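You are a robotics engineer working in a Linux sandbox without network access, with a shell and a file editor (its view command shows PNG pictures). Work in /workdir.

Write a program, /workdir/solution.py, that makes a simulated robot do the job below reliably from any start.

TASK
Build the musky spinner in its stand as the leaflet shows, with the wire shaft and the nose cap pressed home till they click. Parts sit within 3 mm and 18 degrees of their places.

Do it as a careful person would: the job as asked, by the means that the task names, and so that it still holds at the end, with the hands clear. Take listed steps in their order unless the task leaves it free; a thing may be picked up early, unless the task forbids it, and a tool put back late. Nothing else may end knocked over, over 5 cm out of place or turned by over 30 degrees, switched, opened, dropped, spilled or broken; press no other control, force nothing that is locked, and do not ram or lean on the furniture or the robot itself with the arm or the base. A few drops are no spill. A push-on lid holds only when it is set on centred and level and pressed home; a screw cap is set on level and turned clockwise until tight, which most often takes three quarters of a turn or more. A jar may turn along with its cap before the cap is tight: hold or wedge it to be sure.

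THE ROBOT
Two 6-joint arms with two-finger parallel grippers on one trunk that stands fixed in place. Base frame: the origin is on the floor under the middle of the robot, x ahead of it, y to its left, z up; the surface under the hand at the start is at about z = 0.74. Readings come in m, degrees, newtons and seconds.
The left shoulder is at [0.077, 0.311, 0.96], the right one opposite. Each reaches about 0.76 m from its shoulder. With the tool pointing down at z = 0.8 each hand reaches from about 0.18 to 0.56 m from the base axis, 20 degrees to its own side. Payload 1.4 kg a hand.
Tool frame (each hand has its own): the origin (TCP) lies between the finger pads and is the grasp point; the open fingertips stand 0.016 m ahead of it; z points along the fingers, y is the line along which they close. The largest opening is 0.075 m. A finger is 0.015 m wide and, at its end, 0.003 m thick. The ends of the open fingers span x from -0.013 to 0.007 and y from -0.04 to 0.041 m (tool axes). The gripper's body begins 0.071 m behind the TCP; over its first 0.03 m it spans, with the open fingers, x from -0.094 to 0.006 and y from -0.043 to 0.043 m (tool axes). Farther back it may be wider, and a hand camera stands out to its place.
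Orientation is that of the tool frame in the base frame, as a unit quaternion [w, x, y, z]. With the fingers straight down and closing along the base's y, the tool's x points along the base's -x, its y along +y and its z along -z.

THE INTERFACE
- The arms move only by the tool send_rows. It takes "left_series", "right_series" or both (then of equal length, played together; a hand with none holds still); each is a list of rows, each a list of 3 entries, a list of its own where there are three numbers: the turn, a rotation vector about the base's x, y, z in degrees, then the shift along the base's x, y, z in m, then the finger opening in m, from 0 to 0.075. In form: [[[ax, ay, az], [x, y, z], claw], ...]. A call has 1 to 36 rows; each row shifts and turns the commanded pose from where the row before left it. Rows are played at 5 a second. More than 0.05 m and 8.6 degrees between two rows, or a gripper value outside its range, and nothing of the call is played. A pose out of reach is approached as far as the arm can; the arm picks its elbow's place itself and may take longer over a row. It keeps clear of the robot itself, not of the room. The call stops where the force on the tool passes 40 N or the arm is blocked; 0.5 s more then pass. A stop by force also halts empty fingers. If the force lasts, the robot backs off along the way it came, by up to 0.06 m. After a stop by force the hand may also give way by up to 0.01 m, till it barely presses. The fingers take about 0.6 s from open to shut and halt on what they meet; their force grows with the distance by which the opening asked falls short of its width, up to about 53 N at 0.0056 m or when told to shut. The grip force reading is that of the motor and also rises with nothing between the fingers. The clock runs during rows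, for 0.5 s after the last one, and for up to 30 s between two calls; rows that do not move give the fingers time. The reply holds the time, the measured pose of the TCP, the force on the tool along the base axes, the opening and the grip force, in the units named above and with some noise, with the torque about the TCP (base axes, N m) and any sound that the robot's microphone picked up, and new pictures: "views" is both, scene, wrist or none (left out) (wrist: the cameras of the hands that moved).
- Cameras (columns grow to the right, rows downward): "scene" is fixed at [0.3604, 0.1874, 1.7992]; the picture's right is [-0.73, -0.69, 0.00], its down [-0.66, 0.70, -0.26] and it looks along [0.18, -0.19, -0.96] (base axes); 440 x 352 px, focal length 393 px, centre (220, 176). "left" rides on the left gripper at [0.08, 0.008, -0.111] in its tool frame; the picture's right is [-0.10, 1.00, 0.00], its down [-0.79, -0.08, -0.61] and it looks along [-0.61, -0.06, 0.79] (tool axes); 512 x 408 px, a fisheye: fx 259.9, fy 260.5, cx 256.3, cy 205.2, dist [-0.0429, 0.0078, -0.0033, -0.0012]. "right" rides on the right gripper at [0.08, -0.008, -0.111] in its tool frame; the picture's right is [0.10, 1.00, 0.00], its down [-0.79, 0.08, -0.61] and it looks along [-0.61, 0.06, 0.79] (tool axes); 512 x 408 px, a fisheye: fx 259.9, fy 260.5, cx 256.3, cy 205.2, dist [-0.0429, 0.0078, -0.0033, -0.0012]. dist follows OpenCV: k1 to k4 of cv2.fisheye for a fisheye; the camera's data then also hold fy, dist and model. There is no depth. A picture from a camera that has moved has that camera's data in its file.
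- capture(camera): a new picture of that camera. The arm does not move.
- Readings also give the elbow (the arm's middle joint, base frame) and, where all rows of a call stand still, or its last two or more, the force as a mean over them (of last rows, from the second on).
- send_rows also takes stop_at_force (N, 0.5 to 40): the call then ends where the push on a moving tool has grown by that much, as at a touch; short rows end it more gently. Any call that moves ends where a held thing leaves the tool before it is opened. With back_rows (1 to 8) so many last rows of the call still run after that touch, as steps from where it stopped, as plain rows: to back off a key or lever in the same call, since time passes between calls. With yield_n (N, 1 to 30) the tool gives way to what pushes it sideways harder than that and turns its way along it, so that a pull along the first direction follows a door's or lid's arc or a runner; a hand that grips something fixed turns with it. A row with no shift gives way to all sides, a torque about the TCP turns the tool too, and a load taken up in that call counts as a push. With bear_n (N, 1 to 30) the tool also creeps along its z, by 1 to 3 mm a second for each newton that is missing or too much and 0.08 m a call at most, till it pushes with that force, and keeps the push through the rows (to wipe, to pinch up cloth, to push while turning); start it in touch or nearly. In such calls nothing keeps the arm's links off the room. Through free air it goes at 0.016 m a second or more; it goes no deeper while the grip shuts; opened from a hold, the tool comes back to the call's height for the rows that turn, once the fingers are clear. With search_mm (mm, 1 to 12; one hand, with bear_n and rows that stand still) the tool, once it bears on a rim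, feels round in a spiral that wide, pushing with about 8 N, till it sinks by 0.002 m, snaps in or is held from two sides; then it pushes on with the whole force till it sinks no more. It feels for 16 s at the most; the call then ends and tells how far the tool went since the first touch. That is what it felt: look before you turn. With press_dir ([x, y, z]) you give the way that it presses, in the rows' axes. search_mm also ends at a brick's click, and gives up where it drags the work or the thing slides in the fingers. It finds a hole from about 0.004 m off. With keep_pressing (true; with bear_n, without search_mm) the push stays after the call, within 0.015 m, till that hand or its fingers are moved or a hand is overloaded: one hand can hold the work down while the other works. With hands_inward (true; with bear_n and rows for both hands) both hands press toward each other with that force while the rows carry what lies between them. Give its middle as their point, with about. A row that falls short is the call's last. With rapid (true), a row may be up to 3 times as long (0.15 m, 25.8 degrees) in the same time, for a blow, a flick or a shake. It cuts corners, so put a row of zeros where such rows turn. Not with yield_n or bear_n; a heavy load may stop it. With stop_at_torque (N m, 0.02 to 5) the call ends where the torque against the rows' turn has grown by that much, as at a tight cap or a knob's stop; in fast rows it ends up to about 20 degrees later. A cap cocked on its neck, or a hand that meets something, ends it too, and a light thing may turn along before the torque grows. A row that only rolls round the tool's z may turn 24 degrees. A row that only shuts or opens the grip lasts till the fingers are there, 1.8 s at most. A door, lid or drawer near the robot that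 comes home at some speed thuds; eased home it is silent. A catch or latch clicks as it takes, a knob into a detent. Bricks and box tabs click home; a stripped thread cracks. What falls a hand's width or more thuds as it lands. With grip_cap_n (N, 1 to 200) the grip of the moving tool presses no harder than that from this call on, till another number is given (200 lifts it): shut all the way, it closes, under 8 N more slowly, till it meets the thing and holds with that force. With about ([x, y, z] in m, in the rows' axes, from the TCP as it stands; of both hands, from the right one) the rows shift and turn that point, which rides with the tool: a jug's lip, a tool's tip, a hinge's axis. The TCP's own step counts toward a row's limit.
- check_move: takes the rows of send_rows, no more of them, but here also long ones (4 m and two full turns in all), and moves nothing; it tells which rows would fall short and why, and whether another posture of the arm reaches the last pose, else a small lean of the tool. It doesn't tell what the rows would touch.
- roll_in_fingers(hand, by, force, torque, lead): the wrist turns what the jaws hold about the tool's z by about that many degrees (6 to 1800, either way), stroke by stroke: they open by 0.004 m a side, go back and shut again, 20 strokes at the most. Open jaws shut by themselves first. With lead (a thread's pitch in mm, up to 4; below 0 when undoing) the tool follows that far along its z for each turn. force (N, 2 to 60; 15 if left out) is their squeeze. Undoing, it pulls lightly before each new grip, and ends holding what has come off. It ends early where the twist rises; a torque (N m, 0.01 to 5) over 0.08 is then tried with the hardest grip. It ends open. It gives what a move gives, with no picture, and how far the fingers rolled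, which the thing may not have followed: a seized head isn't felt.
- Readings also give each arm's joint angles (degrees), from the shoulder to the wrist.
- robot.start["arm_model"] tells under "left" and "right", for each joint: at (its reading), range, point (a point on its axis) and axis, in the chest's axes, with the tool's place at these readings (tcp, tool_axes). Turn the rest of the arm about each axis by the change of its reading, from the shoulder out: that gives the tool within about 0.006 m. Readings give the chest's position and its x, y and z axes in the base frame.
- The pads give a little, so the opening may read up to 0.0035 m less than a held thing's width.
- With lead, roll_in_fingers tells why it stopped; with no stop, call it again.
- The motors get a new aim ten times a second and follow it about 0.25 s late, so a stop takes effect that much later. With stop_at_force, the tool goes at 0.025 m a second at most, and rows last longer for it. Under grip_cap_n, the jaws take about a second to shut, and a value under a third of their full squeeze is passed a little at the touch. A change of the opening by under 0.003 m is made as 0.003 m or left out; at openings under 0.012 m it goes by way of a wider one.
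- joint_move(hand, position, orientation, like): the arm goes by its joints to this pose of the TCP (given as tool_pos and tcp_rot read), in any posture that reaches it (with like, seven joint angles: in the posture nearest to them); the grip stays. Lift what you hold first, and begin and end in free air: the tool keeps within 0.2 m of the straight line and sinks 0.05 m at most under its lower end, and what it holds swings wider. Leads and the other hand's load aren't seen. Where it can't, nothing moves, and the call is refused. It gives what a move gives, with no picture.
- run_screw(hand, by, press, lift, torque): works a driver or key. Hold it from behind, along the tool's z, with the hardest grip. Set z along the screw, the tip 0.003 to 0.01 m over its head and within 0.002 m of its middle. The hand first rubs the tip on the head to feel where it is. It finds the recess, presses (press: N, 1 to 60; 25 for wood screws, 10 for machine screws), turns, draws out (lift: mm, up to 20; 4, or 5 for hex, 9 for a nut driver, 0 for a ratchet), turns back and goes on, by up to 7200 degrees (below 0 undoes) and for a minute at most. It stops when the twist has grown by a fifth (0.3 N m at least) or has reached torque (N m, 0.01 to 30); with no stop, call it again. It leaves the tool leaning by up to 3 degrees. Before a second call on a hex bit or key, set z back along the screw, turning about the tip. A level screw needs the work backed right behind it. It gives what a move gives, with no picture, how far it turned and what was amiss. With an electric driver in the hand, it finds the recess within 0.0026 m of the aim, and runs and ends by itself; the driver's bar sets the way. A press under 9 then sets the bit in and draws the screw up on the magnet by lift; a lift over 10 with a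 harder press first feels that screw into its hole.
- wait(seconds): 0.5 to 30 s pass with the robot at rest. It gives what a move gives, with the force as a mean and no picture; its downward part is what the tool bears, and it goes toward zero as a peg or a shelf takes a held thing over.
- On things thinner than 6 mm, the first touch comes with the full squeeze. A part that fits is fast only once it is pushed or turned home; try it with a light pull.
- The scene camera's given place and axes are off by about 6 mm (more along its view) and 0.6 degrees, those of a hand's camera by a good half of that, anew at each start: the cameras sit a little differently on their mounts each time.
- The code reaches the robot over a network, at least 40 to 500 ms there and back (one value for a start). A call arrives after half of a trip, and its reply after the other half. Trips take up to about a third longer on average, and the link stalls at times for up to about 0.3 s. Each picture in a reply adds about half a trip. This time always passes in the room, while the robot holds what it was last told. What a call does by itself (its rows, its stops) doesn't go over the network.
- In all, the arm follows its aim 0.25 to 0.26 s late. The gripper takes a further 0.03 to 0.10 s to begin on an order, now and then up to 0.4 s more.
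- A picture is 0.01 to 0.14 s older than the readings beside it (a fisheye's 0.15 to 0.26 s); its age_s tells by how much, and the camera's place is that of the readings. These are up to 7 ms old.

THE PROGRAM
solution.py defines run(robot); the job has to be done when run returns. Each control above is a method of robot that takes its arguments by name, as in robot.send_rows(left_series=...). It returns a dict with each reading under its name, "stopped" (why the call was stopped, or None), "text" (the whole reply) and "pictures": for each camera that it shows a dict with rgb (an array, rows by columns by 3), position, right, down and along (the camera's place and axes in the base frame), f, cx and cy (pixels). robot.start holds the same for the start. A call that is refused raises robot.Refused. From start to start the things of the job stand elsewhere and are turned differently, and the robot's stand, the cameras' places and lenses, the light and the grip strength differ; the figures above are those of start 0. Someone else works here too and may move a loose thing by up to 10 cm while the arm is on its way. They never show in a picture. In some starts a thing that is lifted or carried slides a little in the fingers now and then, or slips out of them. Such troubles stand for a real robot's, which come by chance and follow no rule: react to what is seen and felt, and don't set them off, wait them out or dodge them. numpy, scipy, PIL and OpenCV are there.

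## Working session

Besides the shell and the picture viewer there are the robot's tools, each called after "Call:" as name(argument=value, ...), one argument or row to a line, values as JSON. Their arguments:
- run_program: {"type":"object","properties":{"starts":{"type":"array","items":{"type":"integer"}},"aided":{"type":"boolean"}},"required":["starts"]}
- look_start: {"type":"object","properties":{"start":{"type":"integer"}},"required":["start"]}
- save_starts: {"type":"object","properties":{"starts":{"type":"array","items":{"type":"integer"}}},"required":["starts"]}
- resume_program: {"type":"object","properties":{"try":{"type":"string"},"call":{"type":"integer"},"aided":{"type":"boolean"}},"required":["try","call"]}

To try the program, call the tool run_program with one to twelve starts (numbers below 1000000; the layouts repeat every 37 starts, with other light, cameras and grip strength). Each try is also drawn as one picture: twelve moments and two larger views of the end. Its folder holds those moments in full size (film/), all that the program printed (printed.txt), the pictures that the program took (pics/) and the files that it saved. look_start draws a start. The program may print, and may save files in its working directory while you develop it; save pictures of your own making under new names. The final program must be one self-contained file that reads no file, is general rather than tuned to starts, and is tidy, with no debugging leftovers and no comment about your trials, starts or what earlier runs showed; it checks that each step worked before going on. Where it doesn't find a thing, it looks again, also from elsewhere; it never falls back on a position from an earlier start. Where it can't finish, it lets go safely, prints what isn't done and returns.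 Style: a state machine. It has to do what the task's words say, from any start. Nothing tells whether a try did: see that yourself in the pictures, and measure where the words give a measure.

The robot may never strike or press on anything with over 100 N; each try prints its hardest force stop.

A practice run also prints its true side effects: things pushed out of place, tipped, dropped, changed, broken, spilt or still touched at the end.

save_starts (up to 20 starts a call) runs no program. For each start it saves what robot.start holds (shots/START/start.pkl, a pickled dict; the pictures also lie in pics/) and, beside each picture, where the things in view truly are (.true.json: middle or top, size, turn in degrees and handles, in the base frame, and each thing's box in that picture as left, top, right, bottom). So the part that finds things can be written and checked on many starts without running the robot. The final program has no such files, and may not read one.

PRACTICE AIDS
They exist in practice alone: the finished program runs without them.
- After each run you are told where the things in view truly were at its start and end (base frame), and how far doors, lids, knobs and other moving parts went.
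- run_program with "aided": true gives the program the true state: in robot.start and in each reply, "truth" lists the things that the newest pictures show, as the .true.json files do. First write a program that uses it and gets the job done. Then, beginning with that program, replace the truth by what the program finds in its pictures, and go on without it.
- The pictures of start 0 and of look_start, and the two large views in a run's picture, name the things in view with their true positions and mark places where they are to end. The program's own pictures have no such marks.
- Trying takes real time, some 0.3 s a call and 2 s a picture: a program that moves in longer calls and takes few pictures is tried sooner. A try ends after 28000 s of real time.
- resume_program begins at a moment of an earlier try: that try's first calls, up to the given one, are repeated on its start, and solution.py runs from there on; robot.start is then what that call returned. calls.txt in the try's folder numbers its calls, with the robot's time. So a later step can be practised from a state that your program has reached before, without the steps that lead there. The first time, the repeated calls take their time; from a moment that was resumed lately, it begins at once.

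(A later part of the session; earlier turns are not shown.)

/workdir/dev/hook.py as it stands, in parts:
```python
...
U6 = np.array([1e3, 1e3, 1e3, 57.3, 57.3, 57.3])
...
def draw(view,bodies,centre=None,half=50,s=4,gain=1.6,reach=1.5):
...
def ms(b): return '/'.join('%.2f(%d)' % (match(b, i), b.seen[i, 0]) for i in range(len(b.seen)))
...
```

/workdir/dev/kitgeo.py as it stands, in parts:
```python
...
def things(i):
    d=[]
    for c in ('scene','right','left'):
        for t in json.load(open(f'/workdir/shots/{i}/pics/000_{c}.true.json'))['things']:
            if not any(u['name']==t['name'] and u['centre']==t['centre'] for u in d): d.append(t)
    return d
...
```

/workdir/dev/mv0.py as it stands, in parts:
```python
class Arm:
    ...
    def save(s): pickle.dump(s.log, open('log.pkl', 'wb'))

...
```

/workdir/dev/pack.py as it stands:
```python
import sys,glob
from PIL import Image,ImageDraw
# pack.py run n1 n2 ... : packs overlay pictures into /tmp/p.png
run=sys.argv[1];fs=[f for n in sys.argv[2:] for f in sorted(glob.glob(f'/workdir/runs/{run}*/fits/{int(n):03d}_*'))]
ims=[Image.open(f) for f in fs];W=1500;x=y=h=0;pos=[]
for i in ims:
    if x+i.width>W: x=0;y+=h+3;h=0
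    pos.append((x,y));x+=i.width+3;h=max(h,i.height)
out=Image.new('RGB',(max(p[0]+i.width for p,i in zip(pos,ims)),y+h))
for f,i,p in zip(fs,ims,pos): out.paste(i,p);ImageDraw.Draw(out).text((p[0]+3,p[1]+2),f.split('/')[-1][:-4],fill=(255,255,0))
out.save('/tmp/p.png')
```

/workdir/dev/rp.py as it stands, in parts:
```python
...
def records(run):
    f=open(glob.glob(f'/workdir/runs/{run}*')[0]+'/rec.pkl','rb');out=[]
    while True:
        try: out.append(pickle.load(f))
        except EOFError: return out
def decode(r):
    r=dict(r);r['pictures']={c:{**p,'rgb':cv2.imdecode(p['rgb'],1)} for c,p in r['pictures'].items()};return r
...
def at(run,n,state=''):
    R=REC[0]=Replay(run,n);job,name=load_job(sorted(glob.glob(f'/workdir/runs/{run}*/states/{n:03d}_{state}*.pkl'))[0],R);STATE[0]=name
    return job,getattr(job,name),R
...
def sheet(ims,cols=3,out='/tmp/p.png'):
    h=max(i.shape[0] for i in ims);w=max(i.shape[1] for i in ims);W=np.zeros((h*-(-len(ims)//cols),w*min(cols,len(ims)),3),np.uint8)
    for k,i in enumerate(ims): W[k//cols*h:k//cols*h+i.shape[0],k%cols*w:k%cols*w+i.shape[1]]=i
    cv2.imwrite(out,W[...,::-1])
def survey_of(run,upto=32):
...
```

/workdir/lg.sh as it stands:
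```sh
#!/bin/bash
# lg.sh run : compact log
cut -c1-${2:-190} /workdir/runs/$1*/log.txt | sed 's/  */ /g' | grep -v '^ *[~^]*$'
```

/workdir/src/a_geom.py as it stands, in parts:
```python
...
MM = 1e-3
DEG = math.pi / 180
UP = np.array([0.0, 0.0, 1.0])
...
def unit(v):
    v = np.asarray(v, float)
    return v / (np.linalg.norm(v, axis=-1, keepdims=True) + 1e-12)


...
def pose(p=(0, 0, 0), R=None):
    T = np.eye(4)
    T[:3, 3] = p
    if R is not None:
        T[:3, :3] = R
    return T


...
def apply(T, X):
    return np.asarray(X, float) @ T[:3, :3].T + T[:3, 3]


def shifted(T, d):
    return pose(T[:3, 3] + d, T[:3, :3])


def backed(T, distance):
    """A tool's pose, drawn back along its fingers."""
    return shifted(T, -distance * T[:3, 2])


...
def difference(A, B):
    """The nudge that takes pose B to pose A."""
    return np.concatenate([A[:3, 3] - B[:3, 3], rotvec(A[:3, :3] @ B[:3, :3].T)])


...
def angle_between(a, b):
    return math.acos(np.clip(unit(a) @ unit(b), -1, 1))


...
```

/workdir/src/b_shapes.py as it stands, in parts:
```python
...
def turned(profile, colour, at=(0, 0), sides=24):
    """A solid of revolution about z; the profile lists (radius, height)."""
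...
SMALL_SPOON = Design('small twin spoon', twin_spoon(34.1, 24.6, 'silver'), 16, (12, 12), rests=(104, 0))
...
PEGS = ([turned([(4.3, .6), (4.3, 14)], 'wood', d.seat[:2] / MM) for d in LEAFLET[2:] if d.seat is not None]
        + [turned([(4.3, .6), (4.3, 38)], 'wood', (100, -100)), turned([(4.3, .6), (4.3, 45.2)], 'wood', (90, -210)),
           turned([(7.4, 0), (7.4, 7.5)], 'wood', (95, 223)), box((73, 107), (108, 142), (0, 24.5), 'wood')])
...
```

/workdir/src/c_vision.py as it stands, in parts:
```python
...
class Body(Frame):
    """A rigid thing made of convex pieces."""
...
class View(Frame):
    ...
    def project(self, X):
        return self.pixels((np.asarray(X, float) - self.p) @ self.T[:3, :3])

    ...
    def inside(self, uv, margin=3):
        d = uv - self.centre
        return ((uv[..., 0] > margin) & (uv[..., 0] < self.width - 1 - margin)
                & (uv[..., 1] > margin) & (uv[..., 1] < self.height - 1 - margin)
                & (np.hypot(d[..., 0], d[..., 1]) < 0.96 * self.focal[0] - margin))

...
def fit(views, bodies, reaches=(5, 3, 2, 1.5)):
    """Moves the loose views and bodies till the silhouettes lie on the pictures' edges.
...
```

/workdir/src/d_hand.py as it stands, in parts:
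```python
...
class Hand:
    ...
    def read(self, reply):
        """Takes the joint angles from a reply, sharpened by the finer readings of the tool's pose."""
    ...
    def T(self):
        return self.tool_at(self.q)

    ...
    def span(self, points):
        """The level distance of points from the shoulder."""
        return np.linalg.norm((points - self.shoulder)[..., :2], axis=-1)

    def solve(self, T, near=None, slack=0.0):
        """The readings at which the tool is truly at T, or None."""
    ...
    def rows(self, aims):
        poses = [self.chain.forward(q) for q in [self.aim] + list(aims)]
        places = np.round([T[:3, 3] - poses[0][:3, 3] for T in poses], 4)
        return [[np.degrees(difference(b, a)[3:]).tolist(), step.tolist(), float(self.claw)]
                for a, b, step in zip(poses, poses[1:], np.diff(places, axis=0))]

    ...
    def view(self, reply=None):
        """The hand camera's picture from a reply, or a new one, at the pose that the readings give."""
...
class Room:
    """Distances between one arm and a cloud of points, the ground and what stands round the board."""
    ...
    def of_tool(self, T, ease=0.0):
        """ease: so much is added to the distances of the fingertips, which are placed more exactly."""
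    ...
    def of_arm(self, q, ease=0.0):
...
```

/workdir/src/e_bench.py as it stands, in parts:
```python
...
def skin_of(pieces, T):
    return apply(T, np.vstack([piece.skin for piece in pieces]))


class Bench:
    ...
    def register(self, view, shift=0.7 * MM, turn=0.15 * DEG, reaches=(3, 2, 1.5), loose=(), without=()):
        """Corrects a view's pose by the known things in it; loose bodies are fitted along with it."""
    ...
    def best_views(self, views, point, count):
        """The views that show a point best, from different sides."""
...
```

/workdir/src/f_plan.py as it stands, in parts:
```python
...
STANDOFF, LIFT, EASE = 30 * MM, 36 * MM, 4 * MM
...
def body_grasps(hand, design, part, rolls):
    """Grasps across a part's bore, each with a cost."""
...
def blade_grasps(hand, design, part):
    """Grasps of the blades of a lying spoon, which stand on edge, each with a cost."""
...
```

```bash
cd /workdir && for s in 13 17 15 14; do echo == $s; ./lg.sh 029_start$s 170 | grep -E 'search|measure|TROUBLE|SHIFT|register.*part 0\.[0-5]' | head -40; done
```

```text
== 13
 [31] search stand 0.86 24 [-51.87 -27.97 46.46] tilt 1
 [31] search skirt 0.89 24 [-119.25 215.6 16.02] tilt 1
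 [31] search large twin spoon 0.86 24 [ 118.05 -215.94 18.63] tilt 0
 [31] search small twin spoon 0.71 24 [85.4 21.17 11.38] tilt 103
 [35] measure stand 0.85(181)/0.77(180) [-52.29 -28.24 0.32] tilt 0 [ 0.36 0.17 0.32 -0.06 0.37 0. ]
[35] t=150 cpu=32 fetch stand left SHIFT lean 30 cost 0.5 q [ 25. 19. 119. 9. 78. -18.]
 [55] measure stand 0.85(182)/0.82(165) [-82.21 -56.57 0.13] tilt 0 [-2.39 -0.45 0.13 0.2 0.45 0. ]
 [98] measure skirt 0.81(94)/0.72(96) [-119.49 215.47 -0.76] tilt 1 [-0.14 -0.26 -0.18 0.43 0.49 0. ]
 [264] search large twin spoon 0.87 2 [ 113. -218.4 17. ] tilt 39
 [264] measure large twin spoon 0.83(108)/0.93(69) [ 102.38 -219.2 30.18] tilt 39 [ 0.88 -0.41 0.52 -0.86 6.02 -1.31]
[264] t=604 cpu=75 fetch large twin spoon left SHIFT lean 12 cost 4.8 q [ 47. 63. 54. 17. 120. 2.]
 [282] search large twin spoon 0.33 2 [36.37 49.65 17.95] tilt 73
 [282] measure large twin spoon 0.33(115)/0.34(125) [52.5 51.46 22.81] tilt 73 [0.59 0.39 0.44 2.49 3.61 1.35]
 [282] TROUBLE the large twin spoon is not where it was
 [284] search large twin spoon 0.89 2 [41.22 53.85 15.5 ] tilt 110
 [286] measure large twin spoon 0.73(144)/0.87(132) [57.26 53.98 9.73] tilt 110 [ 0.06 0.12 -0.11 -1.41 0.81 -0.49]
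[286] t=699 cpu=93 fetch large twin spoon left SHIFT lean 104 cost 2.6 q [13. 60. 53. 61. 90. 48.]
 [306] search large twin spoon 0.80 2 [ 19.13 221.38 15.82] tilt 110
 [306] measure large twin spoon 0.72(148)/0.87(139) [ 26.27 207.09 10.15] tilt 110 [ 0.9 0.14 -0.78 -0.89 0.83 2.95]
 [412] search small twin spoon 0.49 2 [84.87 21.82 12.31] tilt 103
 [412] measure small twin spoon 0.18(113)/0.78(117) [73.3 20.92 9.69] tilt 103 [-0.62 0.96 0.12 -2.4 1.07 -2.09]
[412] t=968 cpu=122 fetch small twin spoon left SHIFT lean 86 cost 2.2 q [14. 54. 65. 43. 99. 52.]
 [414] register 139 [-0.66 0.84 0.7 ] part 0.55(107) [-0.26 0.65 0.1 ]
 [430] search small twin spoon 0.61 2 [ 0.23 58.77 11.45] tilt 101
 [430] measure small twin spoon 0.54(113)/0.68(113) [ 8.56 66.93 9.08] tilt 101 [ 0.1 0.47 -0.5 0.74 -2.74 2.7 ]
 [432] register 34 [-0.28 0.75 -0.11] part 0.31(119) [ 0.44 -0.25 0.06]
 [432] TROUBLE the small twin spoon is not where it was
 [434] search small twin spoon 0.72 2 [ 1.24 59.05 10.54] tilt 104
 [437] measure small twin spoon 0.67(115)/0.73(117) [ 8.89 67.03 8.82] tilt 104 [-0.65 -0.04 1.2 -0.06 -0.54 0.5 ]
== 17
 [31] search stand 0.84 24 [70.4 18.81 46.31] tilt 1
 [31] search skirt 0.86 24 [ -4.3 188.15 16.04] tilt 0
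 [31] search large twin spoon 0.85 24 [-126.82 45.46 18.48] tilt 1
 [31] search small twin spoon 0.79 24 [185.88 151.76 8.82] tilt 119
 [34] measure stand 0.88(182)/0.83(179) [69.64 19.1 0.08] tilt 0 [ 0.07 0.04 0.08 -0.01 0.47 0. ]
[34] t=165 cpu=46 fetch stand left SHIFT lean 30 cost 0.6 q [17. 36. 93. 19. 89. -6.]
 [55] measure stand 0.91(182)/0.62(181) [-83.43 -57.16 0.03] tilt 1 [-3.39 -0.68 0.03 0.35 0.44 0. ]
 [98] measure skirt 0.67(92)/0.79(85) [ -4.64 187.79 -0.67] tilt 1 [-0.31 -0.47 -0.12 0. 0.33 -0. ]
 [170] register 172 [ 0.7 0.46 -0.16] part 0.52(26) [-0.32 0.48 -0.03]
 [269] search large twin spoon 0.49 2 [-139.2 14.81 21.59] tilt 123
 [269] measure large twin spoon 0.58(111)/0.42(163) [-145.49 2.09 12.33] tilt 123 [-0.69 -1.06 -2.18 -5.76 3.91 -1.48]
[269] t=658 cpu=103 fetch large twin spoon left SHIFT lean 110 cost 2.8 q [ 49. 32. 111. 41. 101. -69.]
 [272] register 26 [0.04 0.23 0.12] part 0.34(161) [ 0.19 -0.32 0.06]
 [272] TROUBLE the large twin spoon is not where it was
 [275] search large twin spoon 0.74 2 [-134.16 11.25 16.27] tilt 111
 [279] measure large twin spoon 0.96(124)/0.74(143) [-141.67 -3.01 10.62] tilt 109 [-0.55 0. 0.3 -1.66 0.95 -0.46]
 [314] register 241 [1.38 0.63 0.27] part 0.49(26) [-0.08 0.1 0.02]
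 [377] measure small twin spoon 0.93(119)/0.89(92) [182.91 141.68 3.17] tilt 119 [ 0.55 -0.3 0.15 0.91 1.82 0.12]
 [377] TROUBLE the small twin spoon cannot be taken
 [379] measure small twin spoon 0.88(116)/0.88(92) [183.48 140.29 2.38] tilt 119 [ 0.57 -1.39 -0.79 0.01 -0.2 -1.04]
 [379] TROUBLE the small twin spoon cannot be taken
 [381] measure small twin spoon 0.88(119)/0.93(91) [183.36 141.41 2.71] tilt 120 [-0.12 1.12 0.33 0.51 0.48 1.17]
 [381] TROUBLE the small twin spoon cannot be taken
 [383] measure small twin spoon 0.92(118)/0.92(94) [183.19 141.52 2.87] tilt 120 [-0.17 0.11 0.16 -0.27 -0.18 0.06]
 [383] TROUBLE the small twin spoon cannot be taken
 [385] measure small twin spoon 0.90(117)/0.91(94) [183.3 141.42 2.91] tilt 119 [ 0.11 -0.1 0.04 -0.08 0.09 0.09]
 [385] TROUBLE the small twin spoon cannot be taken
 [387] measure small twin spoon 0.94(117)/0.88(91) [183.06 141.43 2.99] tilt 119 [-0.24 0.01 0.08 -0.15 0.01 -0.27]
 [387] TROUBLE the small twin spoon cannot be taken
 [389] measure small twin spoon 0.89(119)/0.89(92) [183.11 141.61 2.96] tilt 119 [ 0.05 0.19 -0.03 0.02 0.24 -0.57]
 [389] TROUBLE the small twin spoon cannot be taken
 [391] measure small twin spoon 0.91(120)/0.89(91) [183.41 141.18 2.54] tilt 120 [ 0.3 -0.43 -0.42 -0. -0.67 0.65]
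 [391] TROUBLE the small twin spoon cannot be taken
== 15
 [31] search stand 0.78 24 [67.36 -9.89 46.44] tilt 1
 [31] search skirt 0.86 24 [-22.17 240.84 16.05] tilt 0
 [31] search large twin spoon 0.85 24 [ 74.42 -256.77 18.38] tilt 0
 [31] search small twin spoon 0.61 24 [ 56.83 -119.19 11.47] tilt 104
 [35] search small twin spoon 0.63 26 [ 56.2 -118.57 10.5 ] tilt 100
 [39] measure stand 0.82(182)/0.67(161) [67.05 -9.51 0.05] tilt 1 [0.38 0.69 0.05 0.23 0.66 0. ]
[39] t=206 cpu=67 fetch stand left SHIFT lean 30 cost 0.6 q [18. 38. 89. 22. 89. 3.]
 [62] measure stand 0.77(182)/0.72(178) [-80.26 -56.64 0.04] tilt 0 [-0.48 -0.37 0.04 0.12 0.4 0. ]
 [106] measure skirt 0.78(92)/0.76(96) [-22.1 240.75 -0.76] tilt 0 [ 0.05 -0.03 -0.21 0.37 0.15 -0. ]
 [293] search large twin spoon 0.34 2 [ 61.48 -219.96 16.94] tilt 100
 [293] measure large twin spoon 0.25(133)/0.45(113) [ 52.47 -205.92 13.96] tilt 100 [ 1.2 -0.03 -2.24 -8.86 -5. -3.35]
 [293] TROUBLE the large twin spoon is not where it was
 [295] search large twin spoon 0.73 2 [ 54.46 -217.87 16.04] tilt 109
 [299] measure large twin spoon 0.77(144)/0.74(143) [ 47.01 -203.67 9.77] tilt 109 [-0.43 -0.15 -0.63 -0.04 0.2 1.64]
[299] t=758 cpu=133 fetch large twin spoon right SHIFT lean 115 cost 3.1 q [ 27. 46. 79. 39. 81. -62.]
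 [319] measure large twin spoon 0.70(147)/0.69(140) [ 24.82 -226.02 10.45] tilt 109 [0.93 0.7 0.58 1.73 2.81 0.25]
 [420] search small twin spoon 0.50 2 [ 56.45 -118.99 11.2 ] tilt 102
 [420] measure small twin spoon 0.55(120)/0.46(114) [ 64.82 -110.88 8.78] tilt 102 [ 0.04 -0.03 -0.79 1.75 -1.45 2.01]
[420] t=1055 cpu=171 fetch small twin spoon right SHIFT lean 128 cost 3.3 q [ 25. 57. 65. 29. 60. -29.]
 [439] search small twin spoon 0.52 2 [44.27 1.39 12.74] tilt 106
 [439] measure small twin spoon 0.47(112)/0.57(118) [55.67 2.46 9.51] tilt 106 [-0.37 -0.83 -0.06 1.19 1.87 -1.01]
[439] t=1125 cpu=181 fetch small twin spoon left SHIFT lean 113 cost 2.0 q [ 15. 51. 71. 45. 82. -13.]
 [459] search small twin spoon 0.64 2 [-15.23 59.28 10.96] tilt 103
 [459] measure small twin spoon 0.68(113)/0.60(109) [-8.45 49.85 8.39] tilt 103 [ 0.88 -0.88 -1.19 -1.44 -0.54 -0.15]
== 14
 [32] search stand 0.84 24 [-38.06 21.92 46.71] tilt 1
 [32] search skirt 0.91 24 [148.71 214.14 15.86] tilt 0
 [32] search large twin spoon 0.91 24 [ 59.47 -254.44 18.37] tilt 1
 [32] search small twin spoon 0.80 24 [ 14.45 -97.3 11.19] tilt 102
 [36] measure stand 0.90(181)/0.82(177) [-38.41 21.98 0.04] tilt 1 [0.33 0.33 0.04 0.15 0.63 0. ]
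[36] t=167 cpu=32 fetch stand left SHIFT lean 30 cost 0.5 q [ 21. 19. 120. 9. 91. 4.]
 [57] measure stand 0.82(182)/0.78(173) [-100.17 -47.81 0.18] tilt 0 [-2.72 -0.42 0.18 0.32 0.2 0. ]
 [95] search skirt 0.67 2 [150.6 213.86 15.76] tilt 1
 [95] measure skirt 0.76(95)/0.59(95) [150.38 214.1 -0.83] tilt 1 [-0.33 -0.04 -0.83 0.82 0.77 0. ]
 [283] search large twin spoon 0.45 2 [ 48.51 -217.02 15.46] tilt 90
 [283] measure large twin spoon 0.55(168)/0.34(142) [ 41.63 -201.53 15.32] tilt 90 [ 0.94 -0.96 -0.88 1.56 -4.67 -0.04]
 [283] TROUBLE the large twin spoon is not where it was
 [285] search large twin spoon 0.85 2 [ 50.27 -217.1 15.77] tilt 111
 [289] measure large twin spoon 0.93(143)/0.79(115) [ 46.42 -201.69 9.8 ] tilt 109 [-0.15 0. 0.03 1.34 1. 0.48]
[289] t=761 cpu=91 fetch large twin spoon right SHIFT lean 130 cost 3.8 q [ 19. 37. 105. 4. 69. -56.]
 [309] measure large twin spoon 0.82(146)/0.72(144) [-40.87 89.42 10.12] tilt 111 [-0.27 -2.38 -0.56 -1.99 -0.6 -0.48]
[309] t=851 cpu=104 fetch large twin spoon left SHIFT lean 93 cost 2.1 q [ 11. 38. 93. 39. 75. -48.]
 [324] measure large twin spoon 0.67(141)/0.84(145) [-4.52 70.48 9.49] tilt 110 [ 0.1 0.51 0.67 -2.37 -2.04 1.84]
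[324] t=904 cpu=111 fetch large twin spoon left SHIFT lean 100 cost 1.7 q [ 3. 58. 63. 62. 80. 50.]
 [342] measure large twin spoon 0.81(145)/0.79(141) [ 7.08 44.26 9.84] tilt 109 [-0.36 -0.25 -1. 1.32 -0.95 0.06]
 [442] measure small twin spoon 0.69(118)/0.76(117) [ 4.32 -92.23 8.73] tilt 101 [ 0.33 -0.01 0.04 -0.79 1.86 -0.67]
[442] t=1200 cpu=137 fetch small twin spoon right SHIFT lean 75 cost 2.6 q [ 40. 60. 57. 37. 101. 27.]
 [460] search small twin spoon 0.70 2 [ 31.89 -30.53 11.02] tilt 101
 [460] measure small twin spoon 0.59(110)/0.81(112) [ 25.09 -40.01 8.66] tilt 101 [ 0.04 0.34 -0.92 -0.5 3.62 0.95]
[460] t=1280 cpu=146 fetch small twin spoon left SHIFT lean 111 cost 2.3 q [ 22. 51. 70. 49. 75. -65.]
 [462] register 44 [-0.02 0.29 0.3 ] part 0.58(89) [-0.24 -0.26 0.2 ]
 [479] measure small twin spoon 0.70(117)/0.66(105) [-34.76 69.8 8.73] tilt 107 [-1.62 -0.05 -0.08 -1.86 1.32 -1.81]
[479] t=1351 cpu=150 fetch small twin spoon left SHIFT lean 100 cost 1.3 q [16. 58. 62. 64. 89. -8.]
 [494] measure small twin spoon 0.66(113)/0.71(110) [-9.61 47.85 9.26] tilt 103 [ 0.32 -1. 0.36 -1.27 2.28 -1.87]
```

```bash
cd /workdir/dev && cat lay.py && python lay.py && python pack.py 029_start17 377 379
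```

```text
from lib import *
import kitgeo
src=open('g1.py').read();exec(src[src.index('def boardT'):src.index('def survey')])
if __name__=='__main__':
  for st in range(37):
    T=boardT(st);tr=truth(st);s='%2d B(%.2f %5.2f)'%(st,*T[:2,3])
    for D,k in ((STAND,'St'),(SKIRT,'Sk'),(LARGE_SPOON,'L'),(SMALL_SPOON,'S')):
        if D not in tr: s+=' %s ---'%k;continue
        p,yaw,tilt=tr[D];w=apply(T,p);r=[np.hypot(w[0]-.06,w[1]-y) for y in (.3,-.3)]
        s+=' | %s(%4.0f %4.0f) '%(k,p[0]*1e3,p[1]*1e3)+('r %.2f %.2f'%tuple(r) if D is STAND else 'r%.2f'%min(r))+(' t%3.0f'%tilt if D.bladed else '')
    print(s)
 0 B(0.55  0.08) | St( -86  -43) r 0.49 0.52 | Sk( -69  278) r0.41 | L( 150 -257) r0.66 t  8 | S( -52   55) r0.46 t104
 1 B(0.48  0.02) | St(  -6  -53) r 0.53 0.50 | Sk( -43  243) r0.39 | L( 109 -224) r0.54 t  0 | S( -67  129) r0.39 t104
 2 B(0.48  0.12) | St( -40    3) r 0.42 0.57 | Sk( 100  277) r0.54 | L( 107 -244) r0.55 t  0 | S( 165 -115) r0.65 t 93
 3 B(0.49  0.14) | St( -50  -21) r 0.42 0.57 | Sk( 166  205) r0.60 | L(  27 -198) r0.51 t  0 | S(  70  -59) r0.54 t104
 4 B(0.53  0.09) | St( -41    7) r 0.48 0.59 | Sk( -40  252) r0.43 | L( -19 -269) r0.48 t  0 | S(  85  193) r0.55 t 85
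 5 B(0.55  0.07) | St( -22    5) r 0.52 0.60 | Sk(   1  183) r0.49 | L(  35 -188) r0.56 t  0 | S( 103   63) r0.62 t104
 6 B(0.49  0.14) | St( -70  -12) r 0.40 0.56 | Sk(  93  267) r0.53 | L(  52 -248) r0.52 t  0 | S(  42  -49) r0.52 t104
 7 B(0.54  0.09) | St( -83   24) r 0.44 0.58 | Sk(  54  216) r0.54 | L(   3 -248) r0.50 t  0 | S(  74   13) r0.59 t104
 8 B(0.51  0.12) | St(  68   25) r 0.54 0.68 | Sk(  50  243) r0.51 | L(  54 -229) r0.54 t  0 | S( -35    2) r0.45 t104
 9 B(0.45  0.12) | St( -39  -12) r 0.40 0.54 | Sk(-137  171) r0.25 | L(  71 -169) r0.53 t110 | S( 122  -40) r0.55 t104
10 B(0.45  0.09) | St( -26   17) r 0.41 0.55 | Sk(-135  126) r0.27 | L(  30 -222) r0.46 t  0 | S( -22 -113) r0.47 t104
11 B(0.48  0.13) | St( -77  -23) r 0.39 0.53 | Sk(  24  191) r0.44 | L(  94 -232) r0.55 t  5 | S( 194   28) r0.63 t110
12 B(0.49  0.13) | St(  44  -42) r 0.52 0.61 | Sk(  63  259) r0.49 | L( 111 -275) r0.57 t100 | S(  16 -134) r0.54 t104
13 B(0.49  0.13) | St( -52  -28) r 0.43 0.55 | Sk(-118  215) r0.31 | L( 118 -216) r0.59 t  0 | S(  79   21) r0.53 t104
14 B(0.49  0.13) | St( -38   22) r 0.42 0.60 | Sk( 150  213) r0.58 | L(  59 -255) r0.53 t  0 | S(   8  -94) r0.52 t104
15 B(0.48  0.14) | St(  67  -10) r 0.52 0.65 | Sk( -21  241) r0.41 | L(  74 -257) r0.52 t  0 | S(  61 -114) r0.55 t104
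16 B(0.55 -0.03) | St( -70  -16) r 0.54 0.49 | Sk(-150  167) r0.37 | L(-150 -168) r0.36 t  0 | S( 183   14) r0.73 t114
17 B(0.48  0.14) | St(  71   19) r 0.51 0.67 | Sk(  -4  188) r0.41 | L(-127   45) r0.32 t  0 | S( 184  146) r0.60 t119
18 B(0.40  0.14) | St( -93  -30) r 0.31 0.48 | Sk( -25  263) r0.34 | L( 123 -212) r0.51 t  0 | S(  27   19) r0.40 t104
19 B(0.50  0.08) | St(  10   -0) r 0.50 0.58 | Sk(-114  180) r0.32 | L(  73 -187) r0.55 t  0 | S( -53  -51) r0.48 t104
20 B(0.50  0.14) | St( -85   26) r 0.37 0.58 | Sk(-157  205) r0.28 | L( 127 -230) r0.60 t  0 | S(  19  -67) r0.51 t104
21 B(0.50  0.13) | St(   8  -36) r 0.49 0.59 | Sk( 106  254) r0.55 | L( 168 -255) r0.63 t  8 | S( -26   74) r0.42 t104
22 B(0.40  0.14) | St( 111   22) r 0.47 0.65 | Sk( -63  266) r0.29 | L(-164   41) r0.22 t100 | S(  23   29) r0.39 t104
23 B(0.43  0.13) | St(  52  -30) r 0.47 0.58 | Sk(-124  197) r0.25 | L( 111 -243) r0.52 t110 | S( 123  164) r0.49 t104
24 B(0.49  0.13) | St( -57   -4) r 0.41 0.56 | Sk( -46  251) r0.39 | L(  48 -221) r0.52 t  0 | S( 107  -46) r0.58 t104
25 B(0.39  0.12) | St( -30   19) r 0.34 0.54 | Sk(-120  232) r0.22 | L( 165 -212) r0.54 t100 | S(  83   50) r0.43 t104
26 B(0.52  0.09) | St( -19  -33) r 0.51 0.57 | Sk(   2  243) r0.47 | L(  23 -190) r0.53 t  0 | S(  74    7) r0.57 t104
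27 B(0.48  0.14) | St( -94  -11) r 0.37 0.54 | Sk( 128  249) r0.57 | L( 141 -188) r0.61 t  0 | S(  38  -92) r0.53 t104
28 B(0.48  0.13) | St( -10  -23) r 0.46 0.58 | Sk( 145  218) r0.57 | L(  49 -276) r0.50 t100 | S( -12 -169) r0.49 t104
29 B(0.48  0.13) | St( -64   13) r 0.39 0.57 | Sk( 166  231) r0.59 | L(  10 -263) r0.46 t  0 | S(  50   -4) r0.50 t104
30 B(0.45  0.12) | St(-101    4) r 0.34 0.51 | Sk(  65  194) r0.45 | L(  48 -219) r0.48 t  0 | S(  52   74) r0.45 t104
31 B(0.39  0.13) | St( -82  -15) r 0.32 0.48 | Sk(-157  133) r0.18 | L( 135 -190) r0.53 t  0 | S( 105  169) r0.44 t104
32 B(0.40  0.12) | St( -83   34) r 0.29 0.52 | Sk(  15  208) r0.35 | L(  80 -252) r0.46 t  0 | S( 125 -112) r0.55 t104
33 B(0.44  0.12) | St(-105   -4) r 0.34 0.50 | Sk( 111  261) r0.50 | L(  91 -246) r0.51 t  0 | S( 154  -95) r0.61 t104
34 B(0.55 -0.01) | St( -61  -15) r 0.53 0.51 | Sk(  38  218) r0.53 | L(-112 -218) r0.38 t104 | S( 163   -8) r0.71 t 93
35 B(0.55  0.08) | St( -87  -24) r 0.47 0.53 | Sk( 133  248) r0.63 | L( 146 -213) r0.64 t  0 | S(  51   48) r0.57 t104
36 B(0.54  0.09) | St(  -6   36) r 0.51 0.64 | Sk(-122  198) r0.37 | L(  -2 -286) r0.48 t120 | S(  11  -78) r0.57 t104
```

View /tmp/p.png

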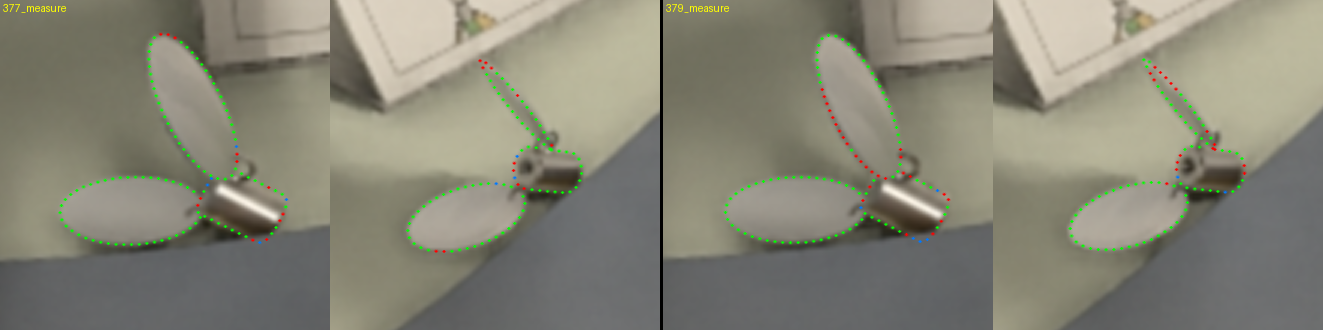

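```bash
cd /workdir/dev && cat > q2.py <<'E'
from rp import *
import collections
job,state,R=at('029_start17',379,'choose');b=job.bench;d=SMALL_SPOON;part=b.things[d].T
print(part, [h.span(part[:3,3]) for h in b.hands])
hand=b.hands[0]
opts=list(body_grasps(hand,d,part,(0,180)))+list(blade_grasps(hand,d,part))
itself=[skin_of(d.pieces,part)]
C=collections.Counter();rows=[]
for c,g in opts:
    k='B' if g.normal is not None else 'H'
    if g.short>2.6*MM: C[k,'short']+=1;continue
    if g.hand.span(apply(g.T,[-0.044,0,-0.167]))>.63: C[k,'far']+=1;continue
    q=hand.solve(g.T)
    if q is None: C[k,'ik']+=1;continue
    room=b.room(hand,g.opening,[d],alone=True,extra=itself)
    a=min(room.of_tool(backed(g.T,s),EASE) for s in (.008,.018));ready=hand.solve(backed(g.T,STANDOFF),q);up=hand.solve(shifted(g.T,LIFT*UP),q)
    r0=Room(hand,np.vstack(itself),g.opening)
    rows.append((min(a,room.of_arm(q,EASE))*1e3,k,'%.1f'%c,'a %.1f'%(a*1e3),'at %.1f'%(room.of_arm(q,EASE)*1e3),'self %.1f'%(r0.of_tool(g.T,EASE)*1e3),ready is not None and '%.1f'%(room.of_arm(ready)*1e3),up is not None,'short %.1f'%(g.short*1e3),np.degrees(q).round(),'pitch %.0f'%(angle_between(g.T[:3,2],-UP)/DEG)))
print(C)
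for r in sorted(rows,key=first)[::-1][:20]: print(r)
E
python q2.py
```

```text
[[-0.22 -0.92 -0.32  0.18]
 [-0.44  0.39 -0.81  0.14]
 [ 0.87 -0.03 -0.49  0.  ]
 [ 0.    0.    0.    1.  ]] [np.float64(0.5933484811180506), np.float64(0.8289426998302835)]
Counter({('H', 'short'): 70})
```

```bash
cd /workdir/dev && cat > q3.py <<'E'
from rp import *
job,state,R=at('029_start14',479,'fetch');b=job.bench
L=records('029_start14');ims=[]
pins=[]
for p in PEGS[:-1]:
    c=p.points.mean(0)/MM;top=p.points[:,2].max()/MM
    pins.append(turned([(0.9,top),(0.9,top+6)],'steel',c[:2],8))
V=[]
for name,kw,r in L[1:]:
    if name=='send_rows' and 440<=r['n']<=500:
        h=b.hands['right_series' in kw];r=decode(r);h.read(r);h.drift=pose()
        if r['pictures']: V.append(b.register(h.view(r)))
for p in pins:
    c=p.points.mean(0)
    def worth(v):
        d=c-v.p;return v.inside(v.project(c),30)*(1-abs(unit(d)[2]))**.5/np.linalg.norm(d)
    v=max(V,key=worth);ims.append(draw(v,[Body([p]+PEGS,pose())],c,30,4))
sheet(ims,5)
E
python q3.py
```

```text
(no output)
```

View /tmp/p.png

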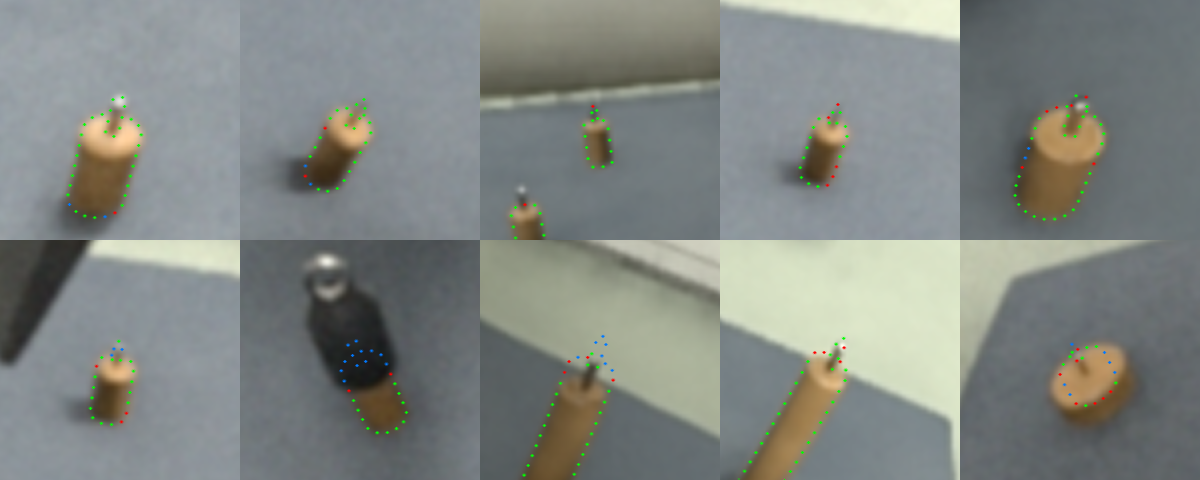

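```bash
cd /workdir/dev && cat > q4.py <<'E'
from rp import *
for run in ('029_start14','029_start12','029_start9'):
    b=survey_of(run,31)
    for p in PEGS[-4:-1]:
        c=p.points.mean(0);top=p.points[:,2].max()/MM
        V=b.best_views(b.views,c,6)
        cap=turned([(np.ptp(p.points[:,0])/MM/2,top-30),(np.ptp(p.points[:,0])/MM/2,top)],'wood',c[:2]/MM);cap.zone=lambda X,t=top:X[:,2]>t*MM-min(.012,t*MM/2)
        x=Body([cap],pose(),[.002,.002,.004,0,0,0]);fit(V,[x],(6,4,3,2,1.5));print(run,c[:2]*1e3,top,x.p*1e3,ms(x))
E
python q4.py
```

```text
029_start14 [ 100. -100.] 38.0 [-0.03 -0.08 -2.45] 0.81(16)/0.83(11)/0.67(10)/0.75(9)/0.33(6)/0.67(8)
029_start14 [  90. -210.] 45.2 [-0.03 -0.09 -1.2 ] 0.92(13)/0.93(14)/0.83(11)/0.58(9)/0.58(8)/0.33(5)
029_start14 [ 95. 223.] 7.5 [-0.17 -0.66  0.12] 0.39(12)/0.42(11)/0.33(7)/0.33(7)/0.33(6)/0.25(4)
029_start12 [ 100. -100.] 38.0 [-0.15 -0.07 -3.57] 0.81(16)/1.00(12)/0.83(11)/0.50(6)/0.87(15)/0.58(8)
029_start12 [  90. -210.] 45.2 [-0.37 -0.14 -0.95] 1.00(15)/1.00(13)/0.66(9)/0.33(8)/0.25(5)/0.33(6)
029_start12 [ 95. 223.] 7.5 [-0.26 -0.91  0.03] 0.48(12)/0.50(11)/0.50(7)/0.33(7)/0.42(6)/0.33(5)
029_start9 [ 100. -100.] 38.0 [-0.21  0.01 -1.18] 0.56(18)/0.77(13)/0.75(11)/0.28(6)/0.67(10)/0.58(10)
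029_start9 [  90. -210.] 45.2 [-0.1  -0.1  -1.39] 1.00(13)/0.93(14)/0.58(9)/0.50(8)/0.67(8)/0.00(0)
029_start9 [ 95. 223.] 7.5 [-0.66 -0.92 -0.04] 0.45(12)/0.50(10)/0.42(6)/0.33(6)/0.33(7)/0.08(4)
```

```bash
cd /workdir/dev && python pack.py 029_start13 412 414 430 432 437 && cp /tmp/p.png /tmp/p1.png && python pack.py 029_start15 293 420 439 459 && python - <<'E'
from PIL import Image
a,b=Image.open('/tmp/p1.png'),Image.open('/tmp/p.png');o=Image.new('RGB',(1500,a.height+b.height));o.paste(a,(0,0));o.paste(b,(0,a.height));o.resize((1200,int(o.height*.8))).save('/tmp/p.png')
E
```

```text
(no output)
```

View /tmp/p.png

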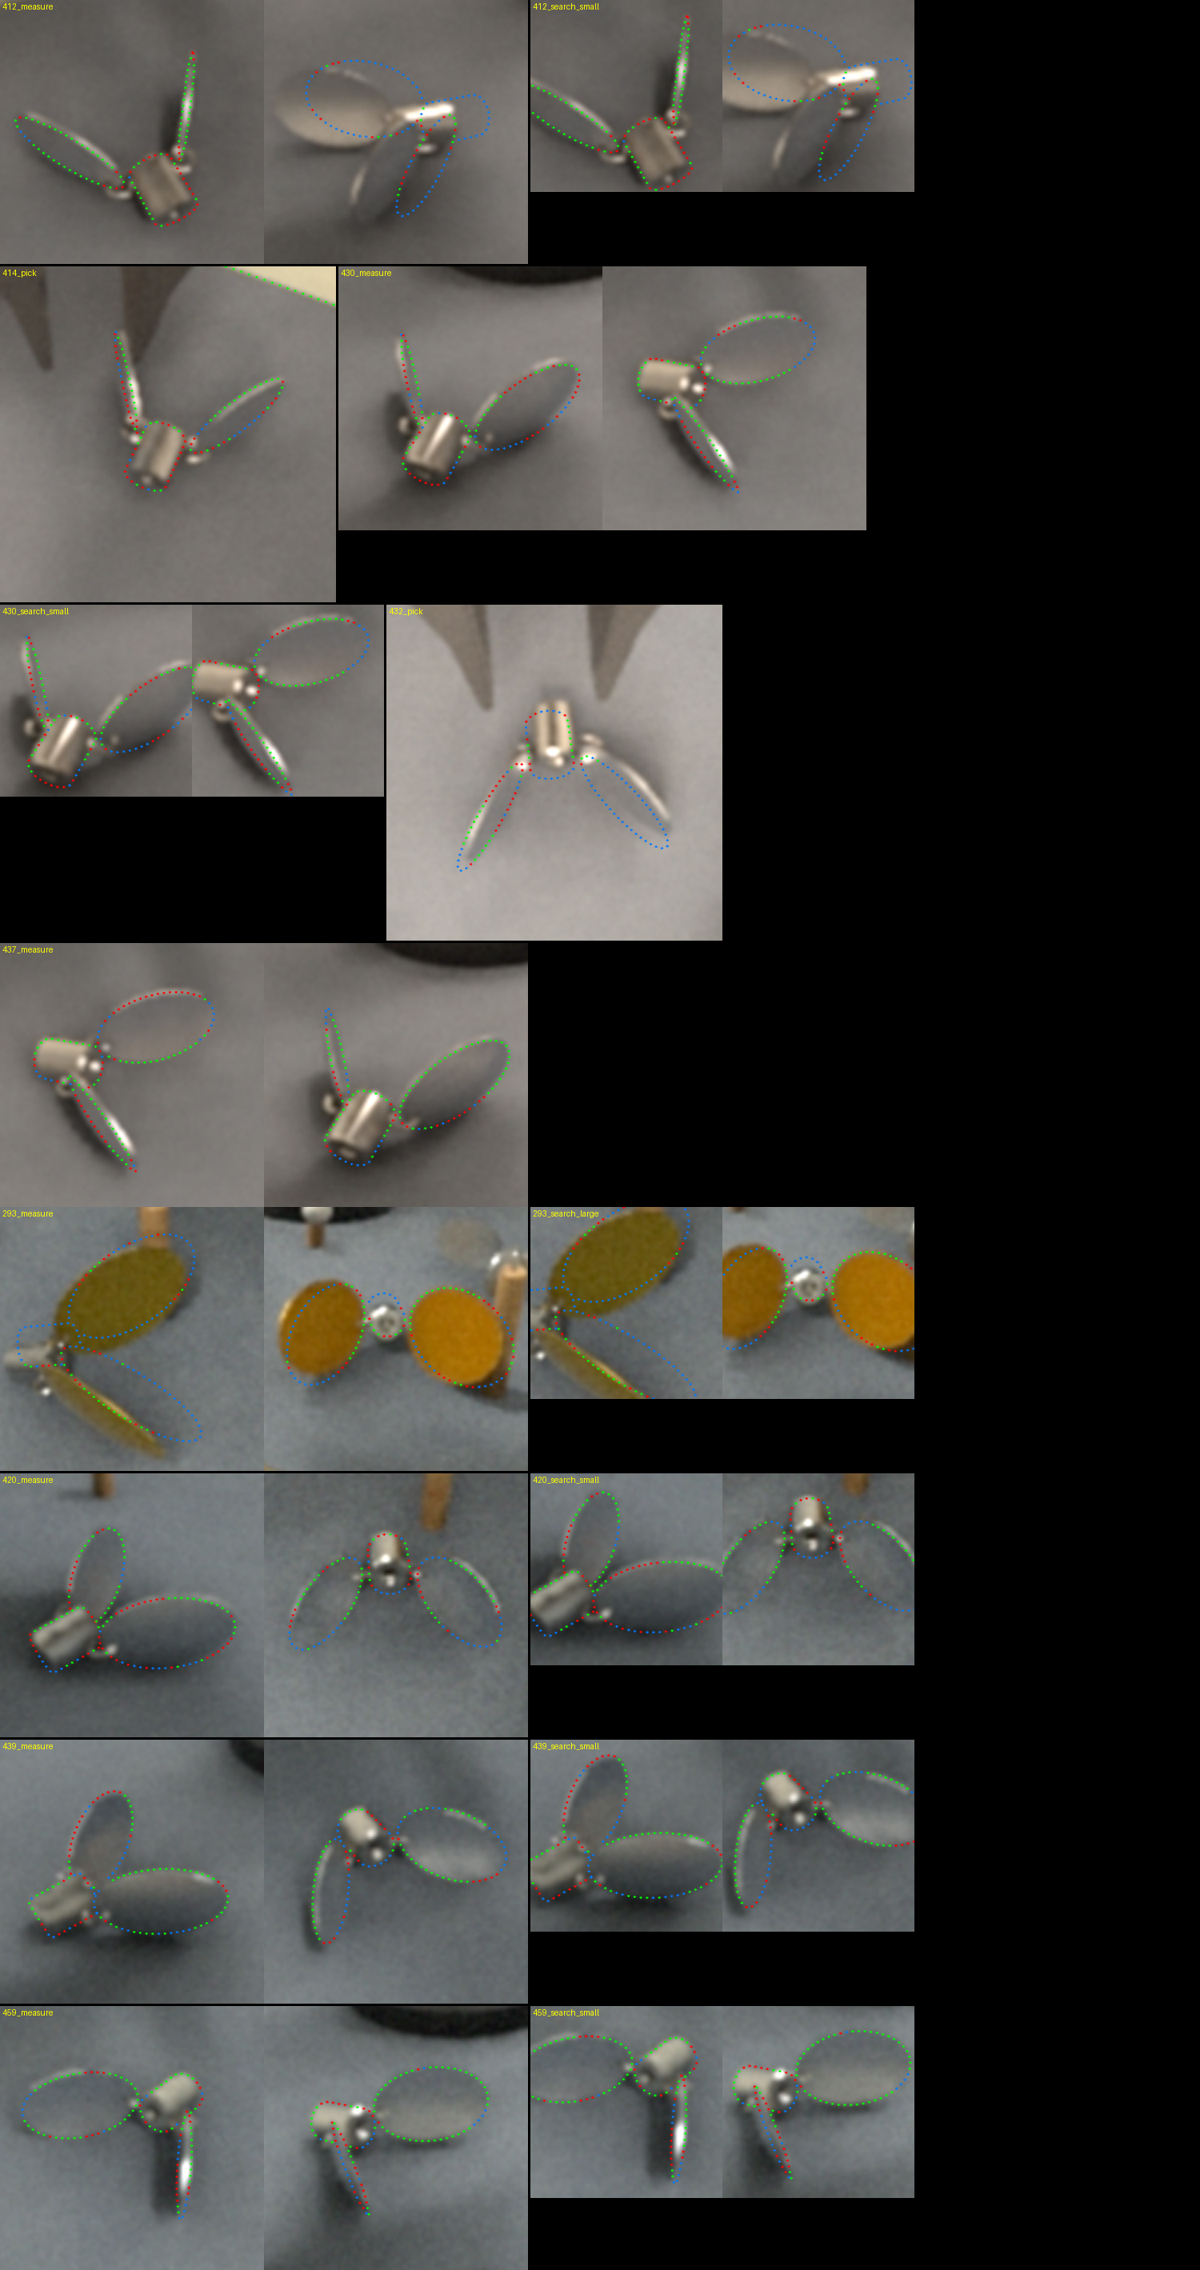

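```bash
cd /workdir/dev && cat > q5.py <<'E'
from rp import *
run='029_start13'
job,state,R=at(run,409,'') if 0 else at(run,412,'fetch');b=job.bench
L=records(run);ims=[]
for name,kw,r in L[1:]:
    if name=='send_rows' and (407<=r['n']<=414 or 428<=r['n']<=437):
        h=b.hands['right_series' in kw];r=decode(r);h.read(r);h.drift=pose()
        rows=kw[h.name+'_series'];hold=sum(1 for x in rows if not np.any(x[1]) and not np.any(x[0]))
        s=''
        if r['pictures']:
            v=b.register(h.view(r));s='%d %s'%(v.matched,difference(v.T,v.tool@h.mount)*U6)
            v=b.register(h.view(r),6*MM,1*DEG,(12,8,5,3,2));s+=' wide %d %s'%(v.matched,difference(v.T,v.tool@h.mount)*U6)+' age %.2f'%r['pictures'][h.name]['age_s']
            if r['n'] in(411,412,432): ims.append(draw(b.register(h.view(r)),LAST[1],None,(256,204),1))
        print(r['n'],h.name[0],len(rows),hold,'%.1f'%r['time'],np.degrees(h.q).round(),s)
sheet(ims,3)
E
python q5.py
```

```text
407 r 3 3 950.0 [47. 18. 93. 17. 89. -4.] 
408 r 11 2 952.9 [ 47.   9. 101.  18.  89.  -4.] 
411 l 31 3 960.7 [18. 52. 65. 34. 90.  4.] 144 [-0.45  0.57  0.64 -0.04  0.04 -0.02] wide 144 [-0.35  1.1   0.62 -0.12  0.06 -0.1 ] age 0.23
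412 l 32 12 968.0 [  9.  69.  36.  73.  53. -97.] 35 [-0.28 -0.29  0.11 -0.01  0.04 -0.03] wide 43 [-2.43  0.85 -2.75 -0.38 -0.47  0.16] age 0.26
413 l 36 1 985.8 [14. 53. 66. 45. 98. 52.] 
414 l 3 3 987.0 [14. 53. 66. 45. 98. 52.] 139 [-0.92  0.35  0.62  0.11  0.09  0.01] wide 139 [-1.16  0.72  0.81  0.06  0.09 -0.04] age 0.25
428 l 8 0 1017.6 [ 15.  53.  67.  61.  73. -85.] 
429 l 28 6 1024.4 [ 16.  32. 100.  20.  90.   3.] 158 [-0.24 -0.52  0.03  0.04 -0.01 -0.03] wide 157 [-0.36 -0.98  0.5   0.1   0.05  0.03] age 0.23
430 l 23 3 1030.0 [   6.   42.   85.   54.   53. -100.] 193 [ 0.15 -0.44  1.29 -0.11 -0.25  0.07] wide 192 [-0.05 -0.39  1.4  -0.11 -0.35  0.09] age 0.23
431 l 36 1 1043.2 [ 4. 66. 48. 72. 80. 46.] 
432 l 13 12 1046.4 [ 4. 67. 46. 73. 80. 50.] 38 [ 0.24  0.2   0.27  0.09 -0.02  0.03] wide 107 [-4.22  0.12  0.14  0.12  0.01 -0.14] age 0.26
433 l 21 6 1052.1 [ 15.   9. 110.  33.  91.   4.] 143 [ 0.   -0.18 -0.22 -0.01 -0.01  0.02] wide 142 [-0.17 -0.28 -0.48 -0.   -0.06  0.03] age 0.24
434 l 35 3 1060.5 [ 26.  42.  59.  78. 112. 105.] 107 [-0.32  0.01 -0.03 -0.08  0.05  0.13] wide 109 [-0.13  0.25  0.51 -0.17  0.09  0.17] age 0.25
435 l 36 2 1069.9 [16. 33. 99. 19. 91.  4.] 
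436 l 1 1 1070.7 [16. 33. 99. 19. 91.  4.] 161 [ 0.38  1.09  0.73  0.   -0.09  0.22] wide 163 [ 0.53  0.98  1.2  -0.01  0.01  0.3 ] age 0.23
437 l 23 3 1076.2 [  6.  42.  86.  54.  53. -99.] 202 [ 0.23 -0.27  1.27 -0.1  -0.25  0.09] wide 200 [-0.01 -0.27  1.5  -0.09 -0.38  0.1 ] age 0.25
```

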